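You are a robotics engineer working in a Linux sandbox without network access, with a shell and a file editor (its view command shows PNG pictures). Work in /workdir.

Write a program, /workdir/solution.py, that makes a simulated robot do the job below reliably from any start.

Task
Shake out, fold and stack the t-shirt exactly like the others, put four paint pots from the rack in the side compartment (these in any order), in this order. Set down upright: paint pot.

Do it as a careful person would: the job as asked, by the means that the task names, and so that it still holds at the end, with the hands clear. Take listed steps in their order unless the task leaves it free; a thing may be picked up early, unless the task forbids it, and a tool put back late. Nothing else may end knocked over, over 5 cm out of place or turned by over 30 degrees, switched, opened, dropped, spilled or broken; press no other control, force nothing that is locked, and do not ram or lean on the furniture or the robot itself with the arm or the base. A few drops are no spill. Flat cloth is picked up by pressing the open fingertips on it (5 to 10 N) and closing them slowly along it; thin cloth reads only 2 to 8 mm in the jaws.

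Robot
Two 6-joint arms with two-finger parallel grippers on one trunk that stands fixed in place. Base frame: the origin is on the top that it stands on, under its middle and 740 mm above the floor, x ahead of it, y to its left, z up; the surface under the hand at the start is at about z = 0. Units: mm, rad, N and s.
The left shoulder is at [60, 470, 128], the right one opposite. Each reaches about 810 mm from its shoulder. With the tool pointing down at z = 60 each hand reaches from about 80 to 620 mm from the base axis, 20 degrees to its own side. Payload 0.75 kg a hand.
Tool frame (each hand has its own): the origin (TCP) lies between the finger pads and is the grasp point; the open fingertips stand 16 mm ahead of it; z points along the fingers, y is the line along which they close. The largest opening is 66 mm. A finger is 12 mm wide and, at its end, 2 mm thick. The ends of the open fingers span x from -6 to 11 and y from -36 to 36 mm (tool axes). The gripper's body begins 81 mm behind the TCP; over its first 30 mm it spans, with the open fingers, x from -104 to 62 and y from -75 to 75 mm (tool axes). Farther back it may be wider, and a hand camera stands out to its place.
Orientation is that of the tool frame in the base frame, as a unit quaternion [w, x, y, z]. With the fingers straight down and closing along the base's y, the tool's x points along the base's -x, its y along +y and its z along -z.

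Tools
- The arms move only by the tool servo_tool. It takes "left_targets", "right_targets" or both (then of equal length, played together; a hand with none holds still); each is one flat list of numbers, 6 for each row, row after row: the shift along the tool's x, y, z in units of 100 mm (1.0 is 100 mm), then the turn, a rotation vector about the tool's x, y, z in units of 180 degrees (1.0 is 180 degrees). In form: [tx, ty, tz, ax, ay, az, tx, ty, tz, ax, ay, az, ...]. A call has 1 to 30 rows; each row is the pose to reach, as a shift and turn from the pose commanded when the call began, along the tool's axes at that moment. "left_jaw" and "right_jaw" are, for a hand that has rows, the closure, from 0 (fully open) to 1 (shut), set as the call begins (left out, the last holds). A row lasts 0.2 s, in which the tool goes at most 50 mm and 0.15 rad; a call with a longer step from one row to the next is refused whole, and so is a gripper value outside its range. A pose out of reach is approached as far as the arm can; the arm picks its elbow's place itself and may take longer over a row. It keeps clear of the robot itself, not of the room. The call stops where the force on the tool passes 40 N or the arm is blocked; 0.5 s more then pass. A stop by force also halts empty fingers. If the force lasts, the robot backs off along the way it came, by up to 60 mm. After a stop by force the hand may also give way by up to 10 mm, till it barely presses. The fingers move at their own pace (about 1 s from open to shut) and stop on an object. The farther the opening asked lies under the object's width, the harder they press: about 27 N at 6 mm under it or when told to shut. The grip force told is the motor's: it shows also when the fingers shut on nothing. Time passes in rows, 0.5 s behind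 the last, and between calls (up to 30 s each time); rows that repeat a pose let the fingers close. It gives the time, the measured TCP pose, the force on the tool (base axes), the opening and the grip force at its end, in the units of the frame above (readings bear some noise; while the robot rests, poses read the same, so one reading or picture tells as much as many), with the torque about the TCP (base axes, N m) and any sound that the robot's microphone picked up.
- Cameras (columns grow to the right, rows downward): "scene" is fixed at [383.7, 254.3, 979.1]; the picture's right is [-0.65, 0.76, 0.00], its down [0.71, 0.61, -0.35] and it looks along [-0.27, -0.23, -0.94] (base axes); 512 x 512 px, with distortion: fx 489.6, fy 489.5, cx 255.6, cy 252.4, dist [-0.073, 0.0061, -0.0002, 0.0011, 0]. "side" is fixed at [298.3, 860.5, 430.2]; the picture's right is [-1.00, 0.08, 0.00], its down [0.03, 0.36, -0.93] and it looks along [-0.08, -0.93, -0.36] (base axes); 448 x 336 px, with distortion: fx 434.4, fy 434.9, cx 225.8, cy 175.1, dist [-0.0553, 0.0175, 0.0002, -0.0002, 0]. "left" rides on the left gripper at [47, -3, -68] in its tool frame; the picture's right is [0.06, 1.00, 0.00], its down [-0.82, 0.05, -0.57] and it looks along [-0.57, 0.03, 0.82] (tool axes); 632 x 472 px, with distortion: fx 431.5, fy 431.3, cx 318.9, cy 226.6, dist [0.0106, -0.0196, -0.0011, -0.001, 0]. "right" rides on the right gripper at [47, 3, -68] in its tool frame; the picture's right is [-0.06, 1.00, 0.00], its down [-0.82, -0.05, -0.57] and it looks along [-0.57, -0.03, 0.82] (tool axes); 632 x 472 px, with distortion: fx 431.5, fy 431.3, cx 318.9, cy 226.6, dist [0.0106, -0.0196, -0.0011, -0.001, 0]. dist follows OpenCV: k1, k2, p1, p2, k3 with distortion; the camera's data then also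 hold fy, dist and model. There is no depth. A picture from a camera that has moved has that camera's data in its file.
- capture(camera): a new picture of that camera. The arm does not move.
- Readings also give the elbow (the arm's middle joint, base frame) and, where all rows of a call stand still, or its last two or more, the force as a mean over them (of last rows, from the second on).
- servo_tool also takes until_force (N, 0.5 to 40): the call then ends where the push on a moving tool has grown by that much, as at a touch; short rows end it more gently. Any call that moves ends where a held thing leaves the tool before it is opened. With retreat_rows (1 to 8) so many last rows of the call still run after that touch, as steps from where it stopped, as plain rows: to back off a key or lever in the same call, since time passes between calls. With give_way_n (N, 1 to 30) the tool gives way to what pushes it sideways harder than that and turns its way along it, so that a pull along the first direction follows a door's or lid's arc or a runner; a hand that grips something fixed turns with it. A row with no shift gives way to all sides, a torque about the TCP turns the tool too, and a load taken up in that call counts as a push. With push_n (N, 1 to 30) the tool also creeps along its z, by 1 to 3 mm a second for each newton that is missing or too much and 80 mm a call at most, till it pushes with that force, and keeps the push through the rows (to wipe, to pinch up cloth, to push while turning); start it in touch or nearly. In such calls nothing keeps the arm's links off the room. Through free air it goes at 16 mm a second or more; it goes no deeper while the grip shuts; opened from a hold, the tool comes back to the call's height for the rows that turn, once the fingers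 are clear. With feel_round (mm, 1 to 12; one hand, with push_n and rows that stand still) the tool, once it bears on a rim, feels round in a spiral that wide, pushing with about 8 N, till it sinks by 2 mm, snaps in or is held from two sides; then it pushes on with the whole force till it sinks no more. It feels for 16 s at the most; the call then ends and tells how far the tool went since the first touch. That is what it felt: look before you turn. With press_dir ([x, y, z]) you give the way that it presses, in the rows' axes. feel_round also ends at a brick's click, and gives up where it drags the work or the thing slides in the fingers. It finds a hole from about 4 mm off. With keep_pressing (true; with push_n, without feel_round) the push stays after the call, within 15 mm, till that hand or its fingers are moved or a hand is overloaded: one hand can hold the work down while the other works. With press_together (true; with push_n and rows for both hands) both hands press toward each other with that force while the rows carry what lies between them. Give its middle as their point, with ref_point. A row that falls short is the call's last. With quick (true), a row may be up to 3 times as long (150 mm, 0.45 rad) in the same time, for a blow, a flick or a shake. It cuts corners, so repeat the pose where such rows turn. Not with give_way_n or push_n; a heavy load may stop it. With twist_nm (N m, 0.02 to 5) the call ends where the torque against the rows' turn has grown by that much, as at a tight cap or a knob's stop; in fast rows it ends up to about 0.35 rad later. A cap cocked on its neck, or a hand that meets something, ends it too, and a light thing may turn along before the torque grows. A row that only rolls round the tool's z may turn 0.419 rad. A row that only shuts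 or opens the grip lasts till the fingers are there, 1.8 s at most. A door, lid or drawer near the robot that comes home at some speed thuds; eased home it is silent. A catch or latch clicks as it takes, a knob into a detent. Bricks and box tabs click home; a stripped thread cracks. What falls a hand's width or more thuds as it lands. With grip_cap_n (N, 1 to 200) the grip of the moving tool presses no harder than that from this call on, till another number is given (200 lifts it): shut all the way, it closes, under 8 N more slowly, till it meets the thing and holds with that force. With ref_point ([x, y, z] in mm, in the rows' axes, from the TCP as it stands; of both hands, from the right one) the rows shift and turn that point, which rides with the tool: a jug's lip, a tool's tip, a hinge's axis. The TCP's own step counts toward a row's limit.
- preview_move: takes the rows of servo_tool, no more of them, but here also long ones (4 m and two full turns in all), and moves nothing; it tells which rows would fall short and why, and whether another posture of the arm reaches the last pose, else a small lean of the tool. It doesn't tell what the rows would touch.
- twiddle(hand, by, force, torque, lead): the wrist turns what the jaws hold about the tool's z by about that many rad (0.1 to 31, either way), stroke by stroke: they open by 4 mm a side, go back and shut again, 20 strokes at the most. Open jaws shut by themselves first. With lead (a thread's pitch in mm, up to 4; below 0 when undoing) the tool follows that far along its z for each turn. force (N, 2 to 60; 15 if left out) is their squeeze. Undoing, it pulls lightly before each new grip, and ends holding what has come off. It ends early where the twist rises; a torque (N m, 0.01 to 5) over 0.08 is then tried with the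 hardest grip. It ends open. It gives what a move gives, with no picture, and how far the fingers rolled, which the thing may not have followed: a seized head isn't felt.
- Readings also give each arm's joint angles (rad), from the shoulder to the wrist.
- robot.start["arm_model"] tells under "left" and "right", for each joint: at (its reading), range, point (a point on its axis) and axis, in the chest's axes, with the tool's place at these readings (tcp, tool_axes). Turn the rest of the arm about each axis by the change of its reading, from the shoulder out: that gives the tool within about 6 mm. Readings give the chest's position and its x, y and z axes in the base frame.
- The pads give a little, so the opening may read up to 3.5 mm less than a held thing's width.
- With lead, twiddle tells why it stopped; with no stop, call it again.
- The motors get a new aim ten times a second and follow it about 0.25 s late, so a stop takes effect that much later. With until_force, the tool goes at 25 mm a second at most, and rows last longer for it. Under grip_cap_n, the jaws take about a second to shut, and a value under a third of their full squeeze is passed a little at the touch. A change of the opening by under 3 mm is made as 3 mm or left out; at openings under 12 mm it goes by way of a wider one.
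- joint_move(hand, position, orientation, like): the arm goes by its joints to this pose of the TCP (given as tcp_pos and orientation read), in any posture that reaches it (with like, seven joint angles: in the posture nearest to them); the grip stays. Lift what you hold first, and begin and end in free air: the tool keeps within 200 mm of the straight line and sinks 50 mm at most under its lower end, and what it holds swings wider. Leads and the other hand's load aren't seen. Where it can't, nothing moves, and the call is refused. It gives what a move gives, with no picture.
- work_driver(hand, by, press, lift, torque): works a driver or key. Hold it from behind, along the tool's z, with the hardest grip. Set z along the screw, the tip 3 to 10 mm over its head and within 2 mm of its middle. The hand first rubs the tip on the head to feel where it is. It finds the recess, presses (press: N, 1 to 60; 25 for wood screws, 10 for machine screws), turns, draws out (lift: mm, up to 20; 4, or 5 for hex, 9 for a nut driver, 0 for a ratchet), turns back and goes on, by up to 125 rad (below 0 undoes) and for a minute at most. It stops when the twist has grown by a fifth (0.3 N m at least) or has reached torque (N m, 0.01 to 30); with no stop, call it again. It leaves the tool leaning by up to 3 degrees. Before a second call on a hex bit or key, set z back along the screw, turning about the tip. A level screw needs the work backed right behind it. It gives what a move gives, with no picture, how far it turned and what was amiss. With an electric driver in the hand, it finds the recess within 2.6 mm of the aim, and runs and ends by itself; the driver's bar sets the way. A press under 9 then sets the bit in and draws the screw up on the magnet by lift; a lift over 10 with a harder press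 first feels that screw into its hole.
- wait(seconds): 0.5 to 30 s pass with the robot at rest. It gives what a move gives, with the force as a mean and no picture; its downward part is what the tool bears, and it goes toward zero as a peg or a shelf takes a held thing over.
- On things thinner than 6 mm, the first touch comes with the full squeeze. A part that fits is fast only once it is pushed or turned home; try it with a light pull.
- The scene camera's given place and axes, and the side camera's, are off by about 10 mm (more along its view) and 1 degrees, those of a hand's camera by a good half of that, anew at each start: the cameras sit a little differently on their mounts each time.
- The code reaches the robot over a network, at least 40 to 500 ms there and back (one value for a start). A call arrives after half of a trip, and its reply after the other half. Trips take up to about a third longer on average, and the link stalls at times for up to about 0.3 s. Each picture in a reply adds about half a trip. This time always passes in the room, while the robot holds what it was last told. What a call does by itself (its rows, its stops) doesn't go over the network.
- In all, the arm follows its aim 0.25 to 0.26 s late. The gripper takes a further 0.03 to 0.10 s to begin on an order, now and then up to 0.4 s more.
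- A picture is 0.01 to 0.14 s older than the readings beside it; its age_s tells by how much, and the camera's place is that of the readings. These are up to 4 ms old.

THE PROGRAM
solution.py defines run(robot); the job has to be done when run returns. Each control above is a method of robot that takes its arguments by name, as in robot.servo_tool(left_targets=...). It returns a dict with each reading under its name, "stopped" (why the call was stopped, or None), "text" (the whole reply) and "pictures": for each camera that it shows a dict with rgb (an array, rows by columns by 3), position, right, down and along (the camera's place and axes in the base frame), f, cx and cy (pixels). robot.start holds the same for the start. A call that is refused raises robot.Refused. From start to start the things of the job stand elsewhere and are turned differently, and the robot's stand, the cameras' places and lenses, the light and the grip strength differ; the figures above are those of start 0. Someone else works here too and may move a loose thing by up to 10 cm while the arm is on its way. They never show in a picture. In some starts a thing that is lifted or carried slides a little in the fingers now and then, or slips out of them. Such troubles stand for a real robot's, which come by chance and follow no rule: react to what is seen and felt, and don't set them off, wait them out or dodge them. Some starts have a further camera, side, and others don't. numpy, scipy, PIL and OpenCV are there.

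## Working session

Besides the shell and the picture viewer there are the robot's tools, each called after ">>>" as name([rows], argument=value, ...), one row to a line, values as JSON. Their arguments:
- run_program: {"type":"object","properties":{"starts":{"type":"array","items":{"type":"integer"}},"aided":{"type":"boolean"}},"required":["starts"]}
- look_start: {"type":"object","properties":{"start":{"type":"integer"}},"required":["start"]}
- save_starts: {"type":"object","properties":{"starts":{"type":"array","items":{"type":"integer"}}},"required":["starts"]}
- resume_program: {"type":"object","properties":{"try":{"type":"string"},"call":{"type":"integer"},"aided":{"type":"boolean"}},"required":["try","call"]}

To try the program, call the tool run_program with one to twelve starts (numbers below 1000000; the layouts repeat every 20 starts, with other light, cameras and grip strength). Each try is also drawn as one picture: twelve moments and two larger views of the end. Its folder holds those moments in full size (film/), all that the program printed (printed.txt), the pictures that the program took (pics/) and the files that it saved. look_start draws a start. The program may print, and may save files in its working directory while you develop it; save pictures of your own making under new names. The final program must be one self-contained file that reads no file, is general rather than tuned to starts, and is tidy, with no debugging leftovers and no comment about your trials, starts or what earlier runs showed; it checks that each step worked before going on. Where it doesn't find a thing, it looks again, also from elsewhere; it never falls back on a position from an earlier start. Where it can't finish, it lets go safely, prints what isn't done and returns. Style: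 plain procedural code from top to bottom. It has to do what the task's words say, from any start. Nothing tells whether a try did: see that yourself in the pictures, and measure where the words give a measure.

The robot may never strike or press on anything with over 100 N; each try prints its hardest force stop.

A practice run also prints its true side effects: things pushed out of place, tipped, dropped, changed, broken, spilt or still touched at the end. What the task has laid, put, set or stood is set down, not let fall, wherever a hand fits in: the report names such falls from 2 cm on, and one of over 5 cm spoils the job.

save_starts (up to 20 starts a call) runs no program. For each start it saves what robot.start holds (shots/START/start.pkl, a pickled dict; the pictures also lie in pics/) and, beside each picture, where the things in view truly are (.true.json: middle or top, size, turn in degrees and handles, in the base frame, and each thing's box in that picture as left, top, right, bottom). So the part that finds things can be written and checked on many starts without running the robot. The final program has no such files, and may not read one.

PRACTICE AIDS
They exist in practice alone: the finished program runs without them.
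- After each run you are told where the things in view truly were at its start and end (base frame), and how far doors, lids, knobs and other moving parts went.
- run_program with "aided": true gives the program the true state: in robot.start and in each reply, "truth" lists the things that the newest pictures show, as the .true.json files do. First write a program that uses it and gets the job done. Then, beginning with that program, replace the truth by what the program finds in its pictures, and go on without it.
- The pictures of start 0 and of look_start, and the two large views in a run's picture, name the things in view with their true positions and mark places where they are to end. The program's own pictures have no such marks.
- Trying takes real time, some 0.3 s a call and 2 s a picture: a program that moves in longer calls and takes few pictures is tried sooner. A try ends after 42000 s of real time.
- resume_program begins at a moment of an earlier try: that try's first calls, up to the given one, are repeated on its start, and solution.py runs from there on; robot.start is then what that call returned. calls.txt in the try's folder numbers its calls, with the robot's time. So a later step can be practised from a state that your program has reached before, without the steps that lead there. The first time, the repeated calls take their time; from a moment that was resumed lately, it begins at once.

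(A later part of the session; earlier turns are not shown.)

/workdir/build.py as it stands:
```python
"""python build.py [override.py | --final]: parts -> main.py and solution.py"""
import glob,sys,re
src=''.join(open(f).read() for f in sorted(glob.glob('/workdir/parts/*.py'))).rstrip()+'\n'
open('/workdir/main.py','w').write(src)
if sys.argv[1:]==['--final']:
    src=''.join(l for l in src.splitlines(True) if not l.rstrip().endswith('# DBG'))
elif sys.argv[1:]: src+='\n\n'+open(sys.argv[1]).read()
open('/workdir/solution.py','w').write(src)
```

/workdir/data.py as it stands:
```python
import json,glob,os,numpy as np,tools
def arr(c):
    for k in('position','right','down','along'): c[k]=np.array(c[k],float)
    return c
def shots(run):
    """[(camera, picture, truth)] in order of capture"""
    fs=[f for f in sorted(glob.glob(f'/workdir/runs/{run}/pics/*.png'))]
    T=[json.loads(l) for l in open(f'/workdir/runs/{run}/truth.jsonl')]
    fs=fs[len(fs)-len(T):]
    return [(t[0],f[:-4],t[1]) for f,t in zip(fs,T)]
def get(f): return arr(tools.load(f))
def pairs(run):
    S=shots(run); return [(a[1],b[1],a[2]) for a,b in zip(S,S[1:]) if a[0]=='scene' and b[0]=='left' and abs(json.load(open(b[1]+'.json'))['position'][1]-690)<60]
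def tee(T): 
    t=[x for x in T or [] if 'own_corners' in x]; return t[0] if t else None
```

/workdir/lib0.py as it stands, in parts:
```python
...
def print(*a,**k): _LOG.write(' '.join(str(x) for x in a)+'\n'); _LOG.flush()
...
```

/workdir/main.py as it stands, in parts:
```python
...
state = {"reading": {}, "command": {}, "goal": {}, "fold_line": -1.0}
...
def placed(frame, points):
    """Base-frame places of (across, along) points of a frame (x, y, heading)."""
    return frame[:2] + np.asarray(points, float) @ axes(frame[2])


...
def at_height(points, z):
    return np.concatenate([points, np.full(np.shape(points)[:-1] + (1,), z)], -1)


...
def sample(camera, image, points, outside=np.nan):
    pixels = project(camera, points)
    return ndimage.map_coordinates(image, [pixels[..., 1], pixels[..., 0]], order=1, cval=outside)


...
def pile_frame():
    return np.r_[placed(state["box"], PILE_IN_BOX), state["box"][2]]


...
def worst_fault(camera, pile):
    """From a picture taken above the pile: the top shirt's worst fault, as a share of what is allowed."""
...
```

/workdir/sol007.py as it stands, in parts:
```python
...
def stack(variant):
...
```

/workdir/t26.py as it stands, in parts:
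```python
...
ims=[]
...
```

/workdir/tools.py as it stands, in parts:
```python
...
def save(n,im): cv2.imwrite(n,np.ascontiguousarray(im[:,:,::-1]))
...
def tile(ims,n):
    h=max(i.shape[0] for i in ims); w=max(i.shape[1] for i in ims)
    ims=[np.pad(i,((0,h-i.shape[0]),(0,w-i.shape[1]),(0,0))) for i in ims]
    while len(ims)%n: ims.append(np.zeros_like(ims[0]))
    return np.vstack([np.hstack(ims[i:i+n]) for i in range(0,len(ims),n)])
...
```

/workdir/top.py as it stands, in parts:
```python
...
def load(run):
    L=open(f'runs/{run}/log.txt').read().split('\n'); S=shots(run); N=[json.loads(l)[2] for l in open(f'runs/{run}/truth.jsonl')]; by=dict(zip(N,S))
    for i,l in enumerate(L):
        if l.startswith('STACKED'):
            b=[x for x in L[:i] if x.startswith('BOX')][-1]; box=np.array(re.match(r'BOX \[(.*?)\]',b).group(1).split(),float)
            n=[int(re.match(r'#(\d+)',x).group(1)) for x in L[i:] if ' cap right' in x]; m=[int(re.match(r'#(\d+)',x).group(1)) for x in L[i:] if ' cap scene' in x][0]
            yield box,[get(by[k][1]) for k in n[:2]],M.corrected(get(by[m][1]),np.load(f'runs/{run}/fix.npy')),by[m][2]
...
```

```bash
cd /workdir; cat var.py; python var.py 036 68 69 71 72 73 74 75 76 77 78 79 2>&1 | tail -60; cat t30.py; cat t32.py
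```

```text
"""true geometry per held variant / stacked state"""
import sys,json,re,numpy as np,main as M
for s in sys.argv[2:]:
    run=f'runs/{sys.argv[1]}_start{s}'; L=open(run+'/log.txt').read().split('\n'); R=[json.loads(l) for l in open(run+'/truth.jsonl')]
    for i,l in enumerate(L):
        if not l.startswith(('STACKED','VARIANT')): continue
        n=[int(re.match(r'#(\d+)',x).group(1)) for x in L[i:] if ' cap ' in x][0]; m=n+(3 if l[0]=='S' else 0)
        p=[x for c,T,k in R if k<=m for x in T or [] if x['name']=='folded t-shirt' and x['centre'][2]>30][-1]; t=[x for c,T,k in R if n<=k<=m for x in T or [] if 'neck' in x]
        if not t: print(s,l,'-'); continue
        t=t[-1]; fr=np.r_[p['centre'][:2],M.wrap(p['yaw'],90)]; q=lambda v:M.local(fr,np.array(v)[...,:2]).round().astype(int).tolist()
        c=np.array(q(t['corners'])); c=c[np.lexsort((c[:,0],c[:,1]>0))]
        h=[x for x in L[:i] if 'servo' in x][-1]; hs=[np.array(x.split(),float) for x in re.findall(r'\| . \[(.*?)\]',h)]
        o=np.array(q(t['own_corners']))
        print(s,l[-6:].replace('IANT',''),'out',str((np.abs(c)-M.PILE_HALF).round().astype(int).tolist()).replace(' ',''),'mid',q(t['centre']),int(t['centre'][2]),'neck',q(t['neck']),int(t['neck'][2]),'own',str(o.tolist()).replace(' ',''),'top',int(t['top_z']),t['lies_open'],*([q(hs[0])+[int(hs[0][2])],q(hs[1])+[int(hs[1][2])]] if l[0]=='V' else []))
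    print()
68 patted out [[-12,-13],[-6,-5],[-12,-13],[14,-10]] mid [16, 5] 56 neck [7, -119] 51 own [[10,-86],[-65,-119],[41,-20],[11,14]] top 76 0.3
68 TACKED out [[-16,-24],[-18,-20],[-16,-9],[2,9]] mid [9, 18] 58 neck [15, -101] 51 own [[4,-74],[-50,-108],[44,-13],[-4,12]] top 87 0.28
68 D near out [[-18,-22],[-16,-20],[-12,-11],[2,9]] mid [8, 18] 57 neck [16, -101] 52 own [[4,-74],[-49,-108],[44,-13],[-4,12]] top 87 0.28
68 patted out [[-18,-23],[-16,-22],[-12,-10],[0,12]] mid [9, 18] 57 neck [17, -101] 52 own [[5,-74],[-49,-108],[45,-13],[-4,12]] top 78 0.28

69 TACKED out [[-6,-33],[-18,-4],[-6,-16],[8,-10]] mid [5, 13] 57 neck [-6, -105] 53 own [[17,-98],[-73,-95],[26,27],[-14,-5]] top 86 0.28
69 D near out [[-6,-35],[-18,-4],[-6,-16],[8,-10]] mid [4, 12] 57 neck [-6, -105] 53 own [[17,-98],[-73,-95],[25,27],[-14,-5]] top 79 0.29
69 patted out [[-6,-35],[-20,-3],[-6,-16],[8,-11]] mid [5, 12] 56 neck [-7, -105] 53 own [[17,-98],[-73,-95],[26,26],[-14,-6]] top 79 0.29

71 TACKED out [[-6,-27],[-8,-14],[2,-22],[0,7]] mid [-2, 13] 58 neck [21, -109] 52 own [[41,-96],[-45,-98],[7,-38],[-18,34]] top 86 0.28
71 D near out [[12,-35],[-8,-14],[4,-22],[0,7]] mid [-3, 13] 57 neck [21, -110] 53 own [[41,-96],[-45,-98],[7,-38],[-18,34]] top 83 0.29
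71 patted out [[10,-35],[-6,-14],[2,-22],[2,5]] mid [-2, 13] 56 neck [22, -110] 51 own [[42,-96],[-44,-98],[7,-38],[-17,34]] top 83 0.29
71 TACKED out [[-46,-8],[-12,-29],[-6,-3],[16,-5]] mid [8, 28] 59 neck [-17, -105] 51 own [[9,-48],[-23,-60],[29,23],[3,12]] top 88 0.28
71 D near out [[-42,-7],[-10,-31],[10,-12],[14,-3]] mid [7, 27] 58 neck [-15, -105] 51 own [[10,-48],[-20,-60],[29,24],[3,12]] top 84 0.29
71 patted out [[-40,-8],[-10,-29],[6,-9],[16,-6]] mid [8, 27] 57 neck [-17, -106] 51 own [[9,-48],[-20,-60],[29,23],[3,12]] top 81 0.29

72 TACKED out [[-16,-44],[-10,-11],[-20,1],[-2,9]] mid [11, 21] 58 neck [5, -96] 53 own [[24,-89],[-39,-90],[42,32],[2,-12]] top 82 0.28
72 D near out [[-12,-43],[-10,-11],[-18,2],[-2,9]] mid [11, 21] 58 neck [5, -97] 53 own [[23,-89],[-39,-90],[41,33],[1,-12]] top 82 0.28
72 patted out [[-12,-43],[-10,-11],[-20,3],[2,8]] mid [12, 21] 57 neck [6, -97] 53 own [[23,-89],[-38,-89],[43,32],[1,-12]] top 80 0.28

73 TACKED out [[-6,-46],[0,-41],[-8,6],[20,-6]] mid [9, 33] 59 neck [13, -94] 54 own [[-30,-13],[-36,-68],[27,9],[-23,34]] top 92 0.28
73 D near out [[-8,-40],[0,-41],[-6,4],[20,-6]] mid [8, 32] 58 neck [14, -95] 54 own [[-30,-13],[-35,-68],[27,9],[-23,34]] top 91 0.28
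73 patted out [[-8,-39],[0,-41],[-8,4],[20,-6]] mid [9, 33] 57 neck [14, -95] 54 own [[-30,-13],[-33,-68],[27,9],[-23,35]] top 83 0.28
73 TACKED out [[-12,-32],[6,-42],[-8,-7],[14,12]] mid [14, 31] 59 neck [13, -98] 52 own [[-6,-16],[-43,-72],[37,6],[7,18]] top 85 0.28
73 D near out [[-16,-27],[6,-41],[-2,-7],[14,12]] mid [14, 31] 58 neck [12, -98] 52 own [[-6,-16],[-41,-72],[37,6],[7,18]] top 85 0.29
73 patted out [[-18,-27],[6,-42],[-4,-6],[16,12]] mid [15, 31] 57 neck [14, -98] 51 own [[-6,-16],[-39,-72],[38,7],[7,18]] top 82 0.29

74 TACKED out [[-26,-32],[-6,-36],[-16,-3],[0,-2]] mid [9, 23] 60 neck [2, -93] 53 own [[-3,-67],[-41,-90],[19,50],[-6,4]] top 87 0.27
74 D near out [[-18,-40],[-4,-36],[-24,5],[0,-2]] mid [9, 23] 59 neck [3, -94] 53 own [[-3,-67],[-40,-89],[19,50],[-6,4]] top 87 0.27
74 patted out [[-20,-40],[-2,-38],[-24,5],[4,-2]] mid [10, 23] 58 neck [6, -93] 52 own [[-2,-66],[-39,-89],[20,50],[-6,4]] top 81 0.27

75 TACKED out [[-14,-28],[-4,-9],[-18,2],[-2,-43]] mid [4, 17] 60 neck [3, -90] 60 own [[17,-109],[-77,-92],[25,53],[-31,-7]] top 98 0.26
75 D near out [[-14,-28],[-4,-8],[-6,-8],[-6,-37]] mid [5, 16] 59 neck [4, -91] 60 own [[18,-109],[-76,-93],[26,51],[-31,-8]] top 97 0.26
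75 patted out [[-14,-28],[-2,-9],[-14,-1],[-2,-34]] mid [7, 16] 58 neck [7, -91] 61 own [[19,-109],[-76,-93],[26,51],[-31,-8]] top 88 0.27

76 TACKED out [[-6,-49],[-18,-32],[-2,-11],[-18,25]] mid [0, 27] 59 neck [-4, -95] 49 own [[2,-56],[-55,-78],[33,19],[-12,3]] top 87 0.27
76 D near out [[-2,-50],[-18,-32],[0,-9],[-18,25]] mid [0, 27] 58 neck [-3, -96] 50 own [[2,-56],[-55,-78],[33,19],[-12,3]] top 81 0.27
76 patted out [[-4,-50],[-12,-39],[0,-9],[-14,23]] mid [1, 27] 58 neck [-2, -96] 49 own [[2,-56],[-55,-78],[33,18],[-12,3]] top 81 0.27
76 TACKED out [[-14,-29],[4,-27],[4,-12],[12,-1]] mid [3, 20] 56 neck [-10, -106] 47 own [[30,-63],[-50,-97],[28,16],[-14,-3]] top 85 0.3
76 D near out [[-2,-36],[4,-27],[6,-10],[12,-1]] mid [2, 20] 55 neck [-10, -109] 47 own [[30,-63],[-49,-97],[28,16],[-14,-3]] top 77 0.31
76 patted out [[-2,-36],[4,-27],[6,-9],[14,-2]] mid [3, 20] 55 neck [-10, -109] 47 own [[30,-63],[-49,-97],[28,15],[-14,-3]] top 77 0.31

77 TACKED out [[-20,-23],[-14,-11],[-22,3],[8,-28]] mid [7, 14] 59 neck [11, -103] 56 own [[5,-94],[-67,-94],[24,37],[-34,-2]] top 92 0.27
77 D near out [[-22,-22],[-14,-11],[-10,-5],[8,-29]] mid [6, 14] 59 neck [11, -103] 56 own [[5,-94],[-66,-94],[23,37],[-34,-1]] top 91 0.27
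77 patted out [[-22,-22],[-10,-12],[-12,-5],[8,-28]] mid [7, 14] 57 neck [12, -104] 56 own [[6,-94],[-66,-94],[23,37],[-34,-1]] top 81 0.27
77 TACKED out [[-20,-28],[-4,9],[-18,-16],[4,-54]] mid [10, 3] 60 neck [-9, -103] 53 own [[41,-127],[-77,-100],[37,33],[-20,-32]] top 94 0.26
77 D near out [[-18,-26],[-4,8],[-18,-14],[4,-53]] mid [9, 3] 59 neck [-8, -104] 51 own [[41,-127],[-77,-100],[36,33],[-20,-32]] top 94 0.26
77 patted out [[-18,-27],[-4,8],[-20,-13],[10,-52]] mid [11, 3] 58 neck [-6, -104] 51 own [[41,-127],[-77,-100],[36,33],[-20,-32]] top 88 0.27

78 TACKED out [[0,-28],[-14,-25],[-4,-17],[-10,-6]] mid [2, 16] 59 neck [9, -100] 53 own [[22,-78],[-61,-93],[8,7],[-8,12]] top 87 0.27
78 D near out [[-2,-26],[-14,-25],[2,-16],[-12,-5]] mid [1, 16] 58 neck [8, -99] 52 own [[21,-78],[-59,-94],[7,7],[-8,12]] top 87 0.27
78 patted out [[-2,-26],[-12,-28],[2,-16],[-10,-5]] mid [2, 16] 58 neck [9, -100] 52 own [[22,-78],[-59,-94],[7,7],[-8,12]] top 84 0.27

79 TACKED out [[-26,-35],[2,-46],[-8,-10],[30,-4]] mid [12, 37] 58 neck [12, -96] 51 own [[-12,-38],[-39,-80],[4,45],[-12,46]] top 89 0.29
79 D near out [[-12,-46],[2,-46],[-6,-6],[30,-4]] mid [12, 37] 58 neck [13, -96] 51 own [[-12,-38],[-39,-80],[4,45],[-13,46]] top 89 0.29
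79 patted out [[-14,-46],[2,-45],[-6,-5],[30,-7]] mid [13, 36] 57 neck [13, -96] 51 own [[-13,-38],[-38,-79],[4,45],[-13,46]] top 81 0.29
79 TACKED out [[-14,-33],[-6,-22],[-18,-13],[-12,17]] mid [6, 23] 58 neck [8, -92] 56 own [[18,-86],[-80,-91],[34,29],[-16,14]] top 83 0.27
79 D near out [[-14,-33],[-6,-22],[-18,-12],[-12,17]] mid [6, 23] 58 neck [6, -91] 56 own [[18,-86],[-81,-91],[34,29],[-17,14]] top 80 0.27
79 patted out [[-14,-34],[-6,-24],[-18,-11],[-12,18]] mid [6, 23] 57 neck [7, -91] 56 own [[19,-85],[-81,-91],[34,29],[-17,14]] top 80 0.27

import sys,re,json,glob,numpy as np,cv2,main as M,pickle
from data import *
S=[]
for f in sorted(sum((glob.glob(f'runs/{r}_start*/log.txt') for r in sys.argv[1:]),[])):
    run=f.split('/')[1]; L=open(f).read().split('\n'); R=[json.loads(l) for l in open(f'runs/{run}/truth.jsonl')]; by=dict(zip([x[2] for x in R],shots(run)))
    for i,l in enumerate(L):
        if l.startswith('STACKED p'):
            ns=[int(re.match(r'#(\d+)',x).group(1)) for x in L[i:] if ' cap right' in x]
            if not ns: continue
            n=ns[0]; m=[k for c,T,k in R if c=='scene' and k<n][-1]
            b=[x for x in L[:i] if x.startswith('BOX')][-1]; box=np.array(re.match(r'BOX \[(.*?)\]',b).group(1).split(),float)
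            T=[x for c,T,k in R if k<=n+1 for x in T or []]; t=[x for x in T if 'neck' in x]; p=[x for x in T if x['name']=='folded t-shirt' and x['centre'][2]>30]
            S.append(dict(name=run[1:3]+'_'+run[9:],box=box,cam=get(by[n][1]),scene=M.corrected(get(by[m][1]),np.load(f'runs/{run}/fix.npy')),t=t[-1] if t else None,p=p[-1] if p else None))
pickle.dump(S,open('/tmp/stacks.pkl','wb')); print(len(S))
import pickle,main as M
S=pickle.load(open('/tmp/stacks.pkl','rb'))
for s in S:
    M.state['box']=s['box']; s['reg']=M.register_on_box(s['cam']); print(s['name'],M.state['last_fix'],end='; ')
pickle.dump(S,open('/tmp/stacks.pkl','wb'))
```

```bash
cd /workdir; ls runs | tail -30; nproc; free -g
```

```text
034_start50
034_start51
034_start52
034_start53
034_start54
034_start55
035_start56
035_start57
035_start58
035_start59
035_start60
035_start61
035_start62
035_start63
035_start64
035_start65
035_start66
035_start67
036_start68
036_start69
036_start70
036_start71
036_start72
036_start73
036_start74
036_start75
036_start76
036_start77
036_start78
036_start79
2
               total        used        free      shared  buff/cache   available
Mem:               3           0           3           0           0           3
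Swap:              0           0           0
```

```bash
cd /workdir; python build.py; python - <<'E'
import pickle,numpy as np,main as M
S=pickle.load(open('/tmp/stacks.pkl','rb'))
import dbg
M.log=lambda *a:print(name,*a)
M.state['last_fix']=''
for s in S:
    name=s['name']; M.state['box']=s['box']; M.worst_fault(s['reg'],M.pile_frame())
print(S[-1]['t']); print(S[-1]['p'])
E
python - <<'E'
import json,glob
f=sorted(glob.glob('/workdir/runs/036_start79/*'));print(f)
E
```

```text
35_56 CHECK [1.5, 0.02, 0.88, 0.15] out [26  5] [ 1 13] tips -5 mid -28 width 90 lean -0.13 
35_57 CHECK [1.45, 0.49, 0.13, 0.05] out [14 26] [-11 -11] tips -16 mid 4 width 93 lean 0.15 
35_60 CHECK [1.2, 0.09, 0.35, 0.05] out [21  8] [-10  -7] tips -7 mid -11 width 91 lean 0.07 
35_61 CHECK [0.68, 0.85, 0.1, 0.27] out [12  7] [ -5 -12] tips -24 mid 3 width 95 lean 0.06 
35_63 CHECK [1.12, 0.42, 0.99, 0.13] out [20  9] [-9 -5] tips 4 mid -32 width 90 lean -0.03 
35_65 CHECK [0.47, 0.23, 0.84, 0.09] out [8 4] [  0 -12] tips 0 mid -27 width 93 lean 0.07 
36_68 CHECK [1.02, 0.37, 0.25, 0.01] out [-3  8] [18 -1] tips 3 mid -8 width 92 lean -0.05 
36_68 CHECK [0.68, 0.59, 0.26, 0.05] out [ 0 -5] [10 12] tips 8 mid -8 width 91 lean -0.13 
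36_69 CHECK [0.85, 0.45, 0.07, 0.27] out [7 5] [15 -1] tips 5 mid -2 width 95 lean -0.0 
36_70 CHECK [0.7, 0.17, 0.04, 0.03] out [-2  9] [12 -7] tips -1 mid -1 width 92 lean 0.03 
36_71 CHECK [0.73, 0.33, 0.39, 0.21] out [10  3] [ 4 13] tips 2 mid -13 width 89 lean -0.23 
36_71 CHECK [0.6, 0.4, 0.31, 0.18] out [ 9 -4] [10  6] tips 4 mid -10 width 94 lean -0.04 
36_72 CHECK [0.72, 0.58, 0.18, 0.01] out [-1 -8] [10 13] tips 8 mid 6 width 92 lean 0.02 
36_73 CHECK [0.97, 0.66, 0.23, 0.29] out [ 7 -9] [17  9] tips 10 mid 8 width 95 lean -0.07 
36_73 CHECK [1.06, 0.76, 0.21, 0.44] out [  3 -10] [19  9] tips 12 mid 7 width 97 lean -0.12 
36_74 CHECK [0.75, 0.79, 0.16, 0.08] out [ -2 -11] [10 13] tips 12 mid 5 width 93 lean 0.0 
36_75 CHECK [0.93, 1.05, 0.34, 0.45] out [ 6 -8] [16  6] tips 18 mid 11 width 87 lean -0.01 
36_76 CHECK [1.26, 0.37, 0.17, 0.28] out [  8 -12] [ 0 22] tips 3 mid -6 width 95 lean -0.06 
36_76 CHECK [0.61, 0.22, 0.04, 0.12] out [11  0] [10  8] tips 0 mid -1 width 91 lean -0.01 
36_77 CHECK [0.75, 0.53, 0.78, 0.14] out [-4 -1] [13 -1] tips 7 mid 25 width 94 lean 0.03 
36_77 CHECK [0.83, 0.2, 0.74, 0.22] out [-4  5] [15 -3] tips -1 mid 24 width 95 lean 0.19 
36_78 CHECK [0.57, 0.54, 0.09, 0.22] out [10 -8] [8 0] tips 7 mid -3 width 95 lean -0.09 
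36_79 CHECK [1.56, 1.22, 0.91, 0.78] out [  1 -12] [28 18] tips 22 mid 29 width 83 lean 0.08 
36_79 CHECK [1.13, 1.09, 0.02, 0.29] out [ -1 -13] [ 4 20] tips 19 mid -1 width 89 lean -0.13 
{'name': 'teal t-shirt', 'centre': [379.0, -184.0, 57.0], 'corners': [[498.0, -272.0, 53.0], [465.0, -87.0, 54.0], [266.0, -86.0, 48.0], [260.0, -282.0, 57.0]], 'top_z': 80.0, 'own_corners': [[271.0, -198.0, 47.0], [264.0, -99.0, 47.0], [386.0, -211.0, 56.0], [370.0, -161.0, 47.0]], 'lies_open': 0.27, 'neck': [265.0, -187.0, 56.0]}
{'name': 'folded t-shirt', 'centre': [356.0, -178.0, 35.0], 'size': [215.0, 244.0, 21.0], 'yaw': 91.0, 'tilt': 0, 'foot_top_z': [25.0, 45.0]}
['/workdir/runs/036_start79/calls.txt', '/workdir/runs/036_start79/film', '/workdir/runs/036_start79/film.png', '/workdir/runs/036_start79/fix.npy', '/workdir/runs/036_start79/log.txt', '/workdir/runs/036_start79/pics', '/workdir/runs/036_start79/printed.txt', '/workdir/runs/036_start79/solution.py', '/workdir/runs/036_start79/text.txt', '/workdir/runs/036_start79/truth.jsonl']
```

```bash
cd /workdir; cat t26.py; python - <<'E'
import pickle,numpy as np,cv2,main as M
from tools import tile,save
S=pickle.load(open('/tmp/stacks.pkl','rb'))[6:]; ims=[]
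Q=np.stack(np.meshgrid(np.arange(-160,160,1.),np.arange(-160,160,1.)),-1)
for s in S:
    M.state['box']=s['box']; cam=s['reg']; P=M.at_height(M.placed(M.pile_frame(),Q),62.)
    im=np.dstack([M.sample(cam,cam['rgb'][...,k].astype(float),P,outside=0) for k in range(3)]).astype(np.uint8).copy()
    cv2.rectangle(im,(160-107,160-122),(160+107,160+122),(255,0,0),1)
    cv2.putText(im,s['name'],(2,14),0,.5,(255,0,0),2); ims.append(im)
save('v/a.png',tile(ims,6))
E
```

```text
import sys,re,json,numpy as np,cv2,os,time,main as M
from data import *; from tools import tile,save
ims=[]
A,B=np.meshgrid(np.arange(-200,200,1.),np.arange(-170,170,1.)); Q=np.stack([A,B],-1)
for arg in sys.argv[1:]:
    r,s=arg.split(':'); run=f'{r}_start{s}'; L=open(f'runs/{run}/log.txt').read().split('\n'); R=[json.loads(l) for l in open(f'runs/{run}/truth.jsonl')]; by=dict(zip([x[2] for x in R],shots(run)))
    for i,l in enumerate(L):
        if l.startswith('STACKED p'):
            n=[int(re.match(r'#(\d+)',x).group(1)) for x in L[i:] if ' cap right' in x][0]
            b=[x for x in L[:i] if x.startswith('BOX')][-1]; M.state['box']=np.array(re.match(r'BOX \[(.*?)\]',b).group(1).split(),float)
            t0=time.time(); cam=M.register_on_box(get(by[n][1])); print(s,M.state['last_fix'],round(time.time()-t0,1))
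            M.log=print; M.worst_fault(cam,M.pile_frame()); P=M.at_height(M.placed(M.pile_frame(),Q),52.); uv=M.project(cam,P).astype(np.float32); im=cv2.remap(cam['rgb'],uv[...,0],uv[...,1],cv2.INTER_LINEAR)
            def draw(pts,z,col):
                xy=M.unproject(cam,M.project(cam,M.at_height(pts,z)),52.); cv2.polylines(im,[np.int32(M.local(M.pile_frame(),xy)+[200,170])],True,col,1)
            draw(M.placed(M.state['box'],M.BOX_HALF*M.CORNERS),30.,(255,0,0)); draw(M.placed(M.pile_frame(),M.PILE_HALF*M.CORNERS),52.,(255,255,0))
            T=[x for c,T,k in R if k<=n+1 for x in T or []]; t=[x for x in T if 'neck' in x]; p=[x for x in T if x['name']=='folded t-shirt' and x['centre'][2]>30]
            if t:
                t=t[-1]; p=p[-1]
                cv2.polylines(im,[np.int32(M.local(M.pile_frame(),np.array(t['corners'])[:,:2])+[200,170])],True,(255,0,255),1)
                cv2.polylines(im,[np.int32(M.local(M.pile_frame(),M.placed(np.r_[p['centre'][:2],M.wrap(p['yaw'],90)],M.PILE_HALF*M.CORNERS))+[200,170])],True,(255,255,255),1)
                cv2.circle(im,tuple(np.int32(M.local(M.pile_frame(),np.array(t['neck'][:2]))+[200,170]).tolist()),3,(255,0,255),-1)
            cv2.putText(im,s,(2,20),0,.6,(255,0,0),2); ims.append(im)
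save('v/a.png',tile(ims,5))
```

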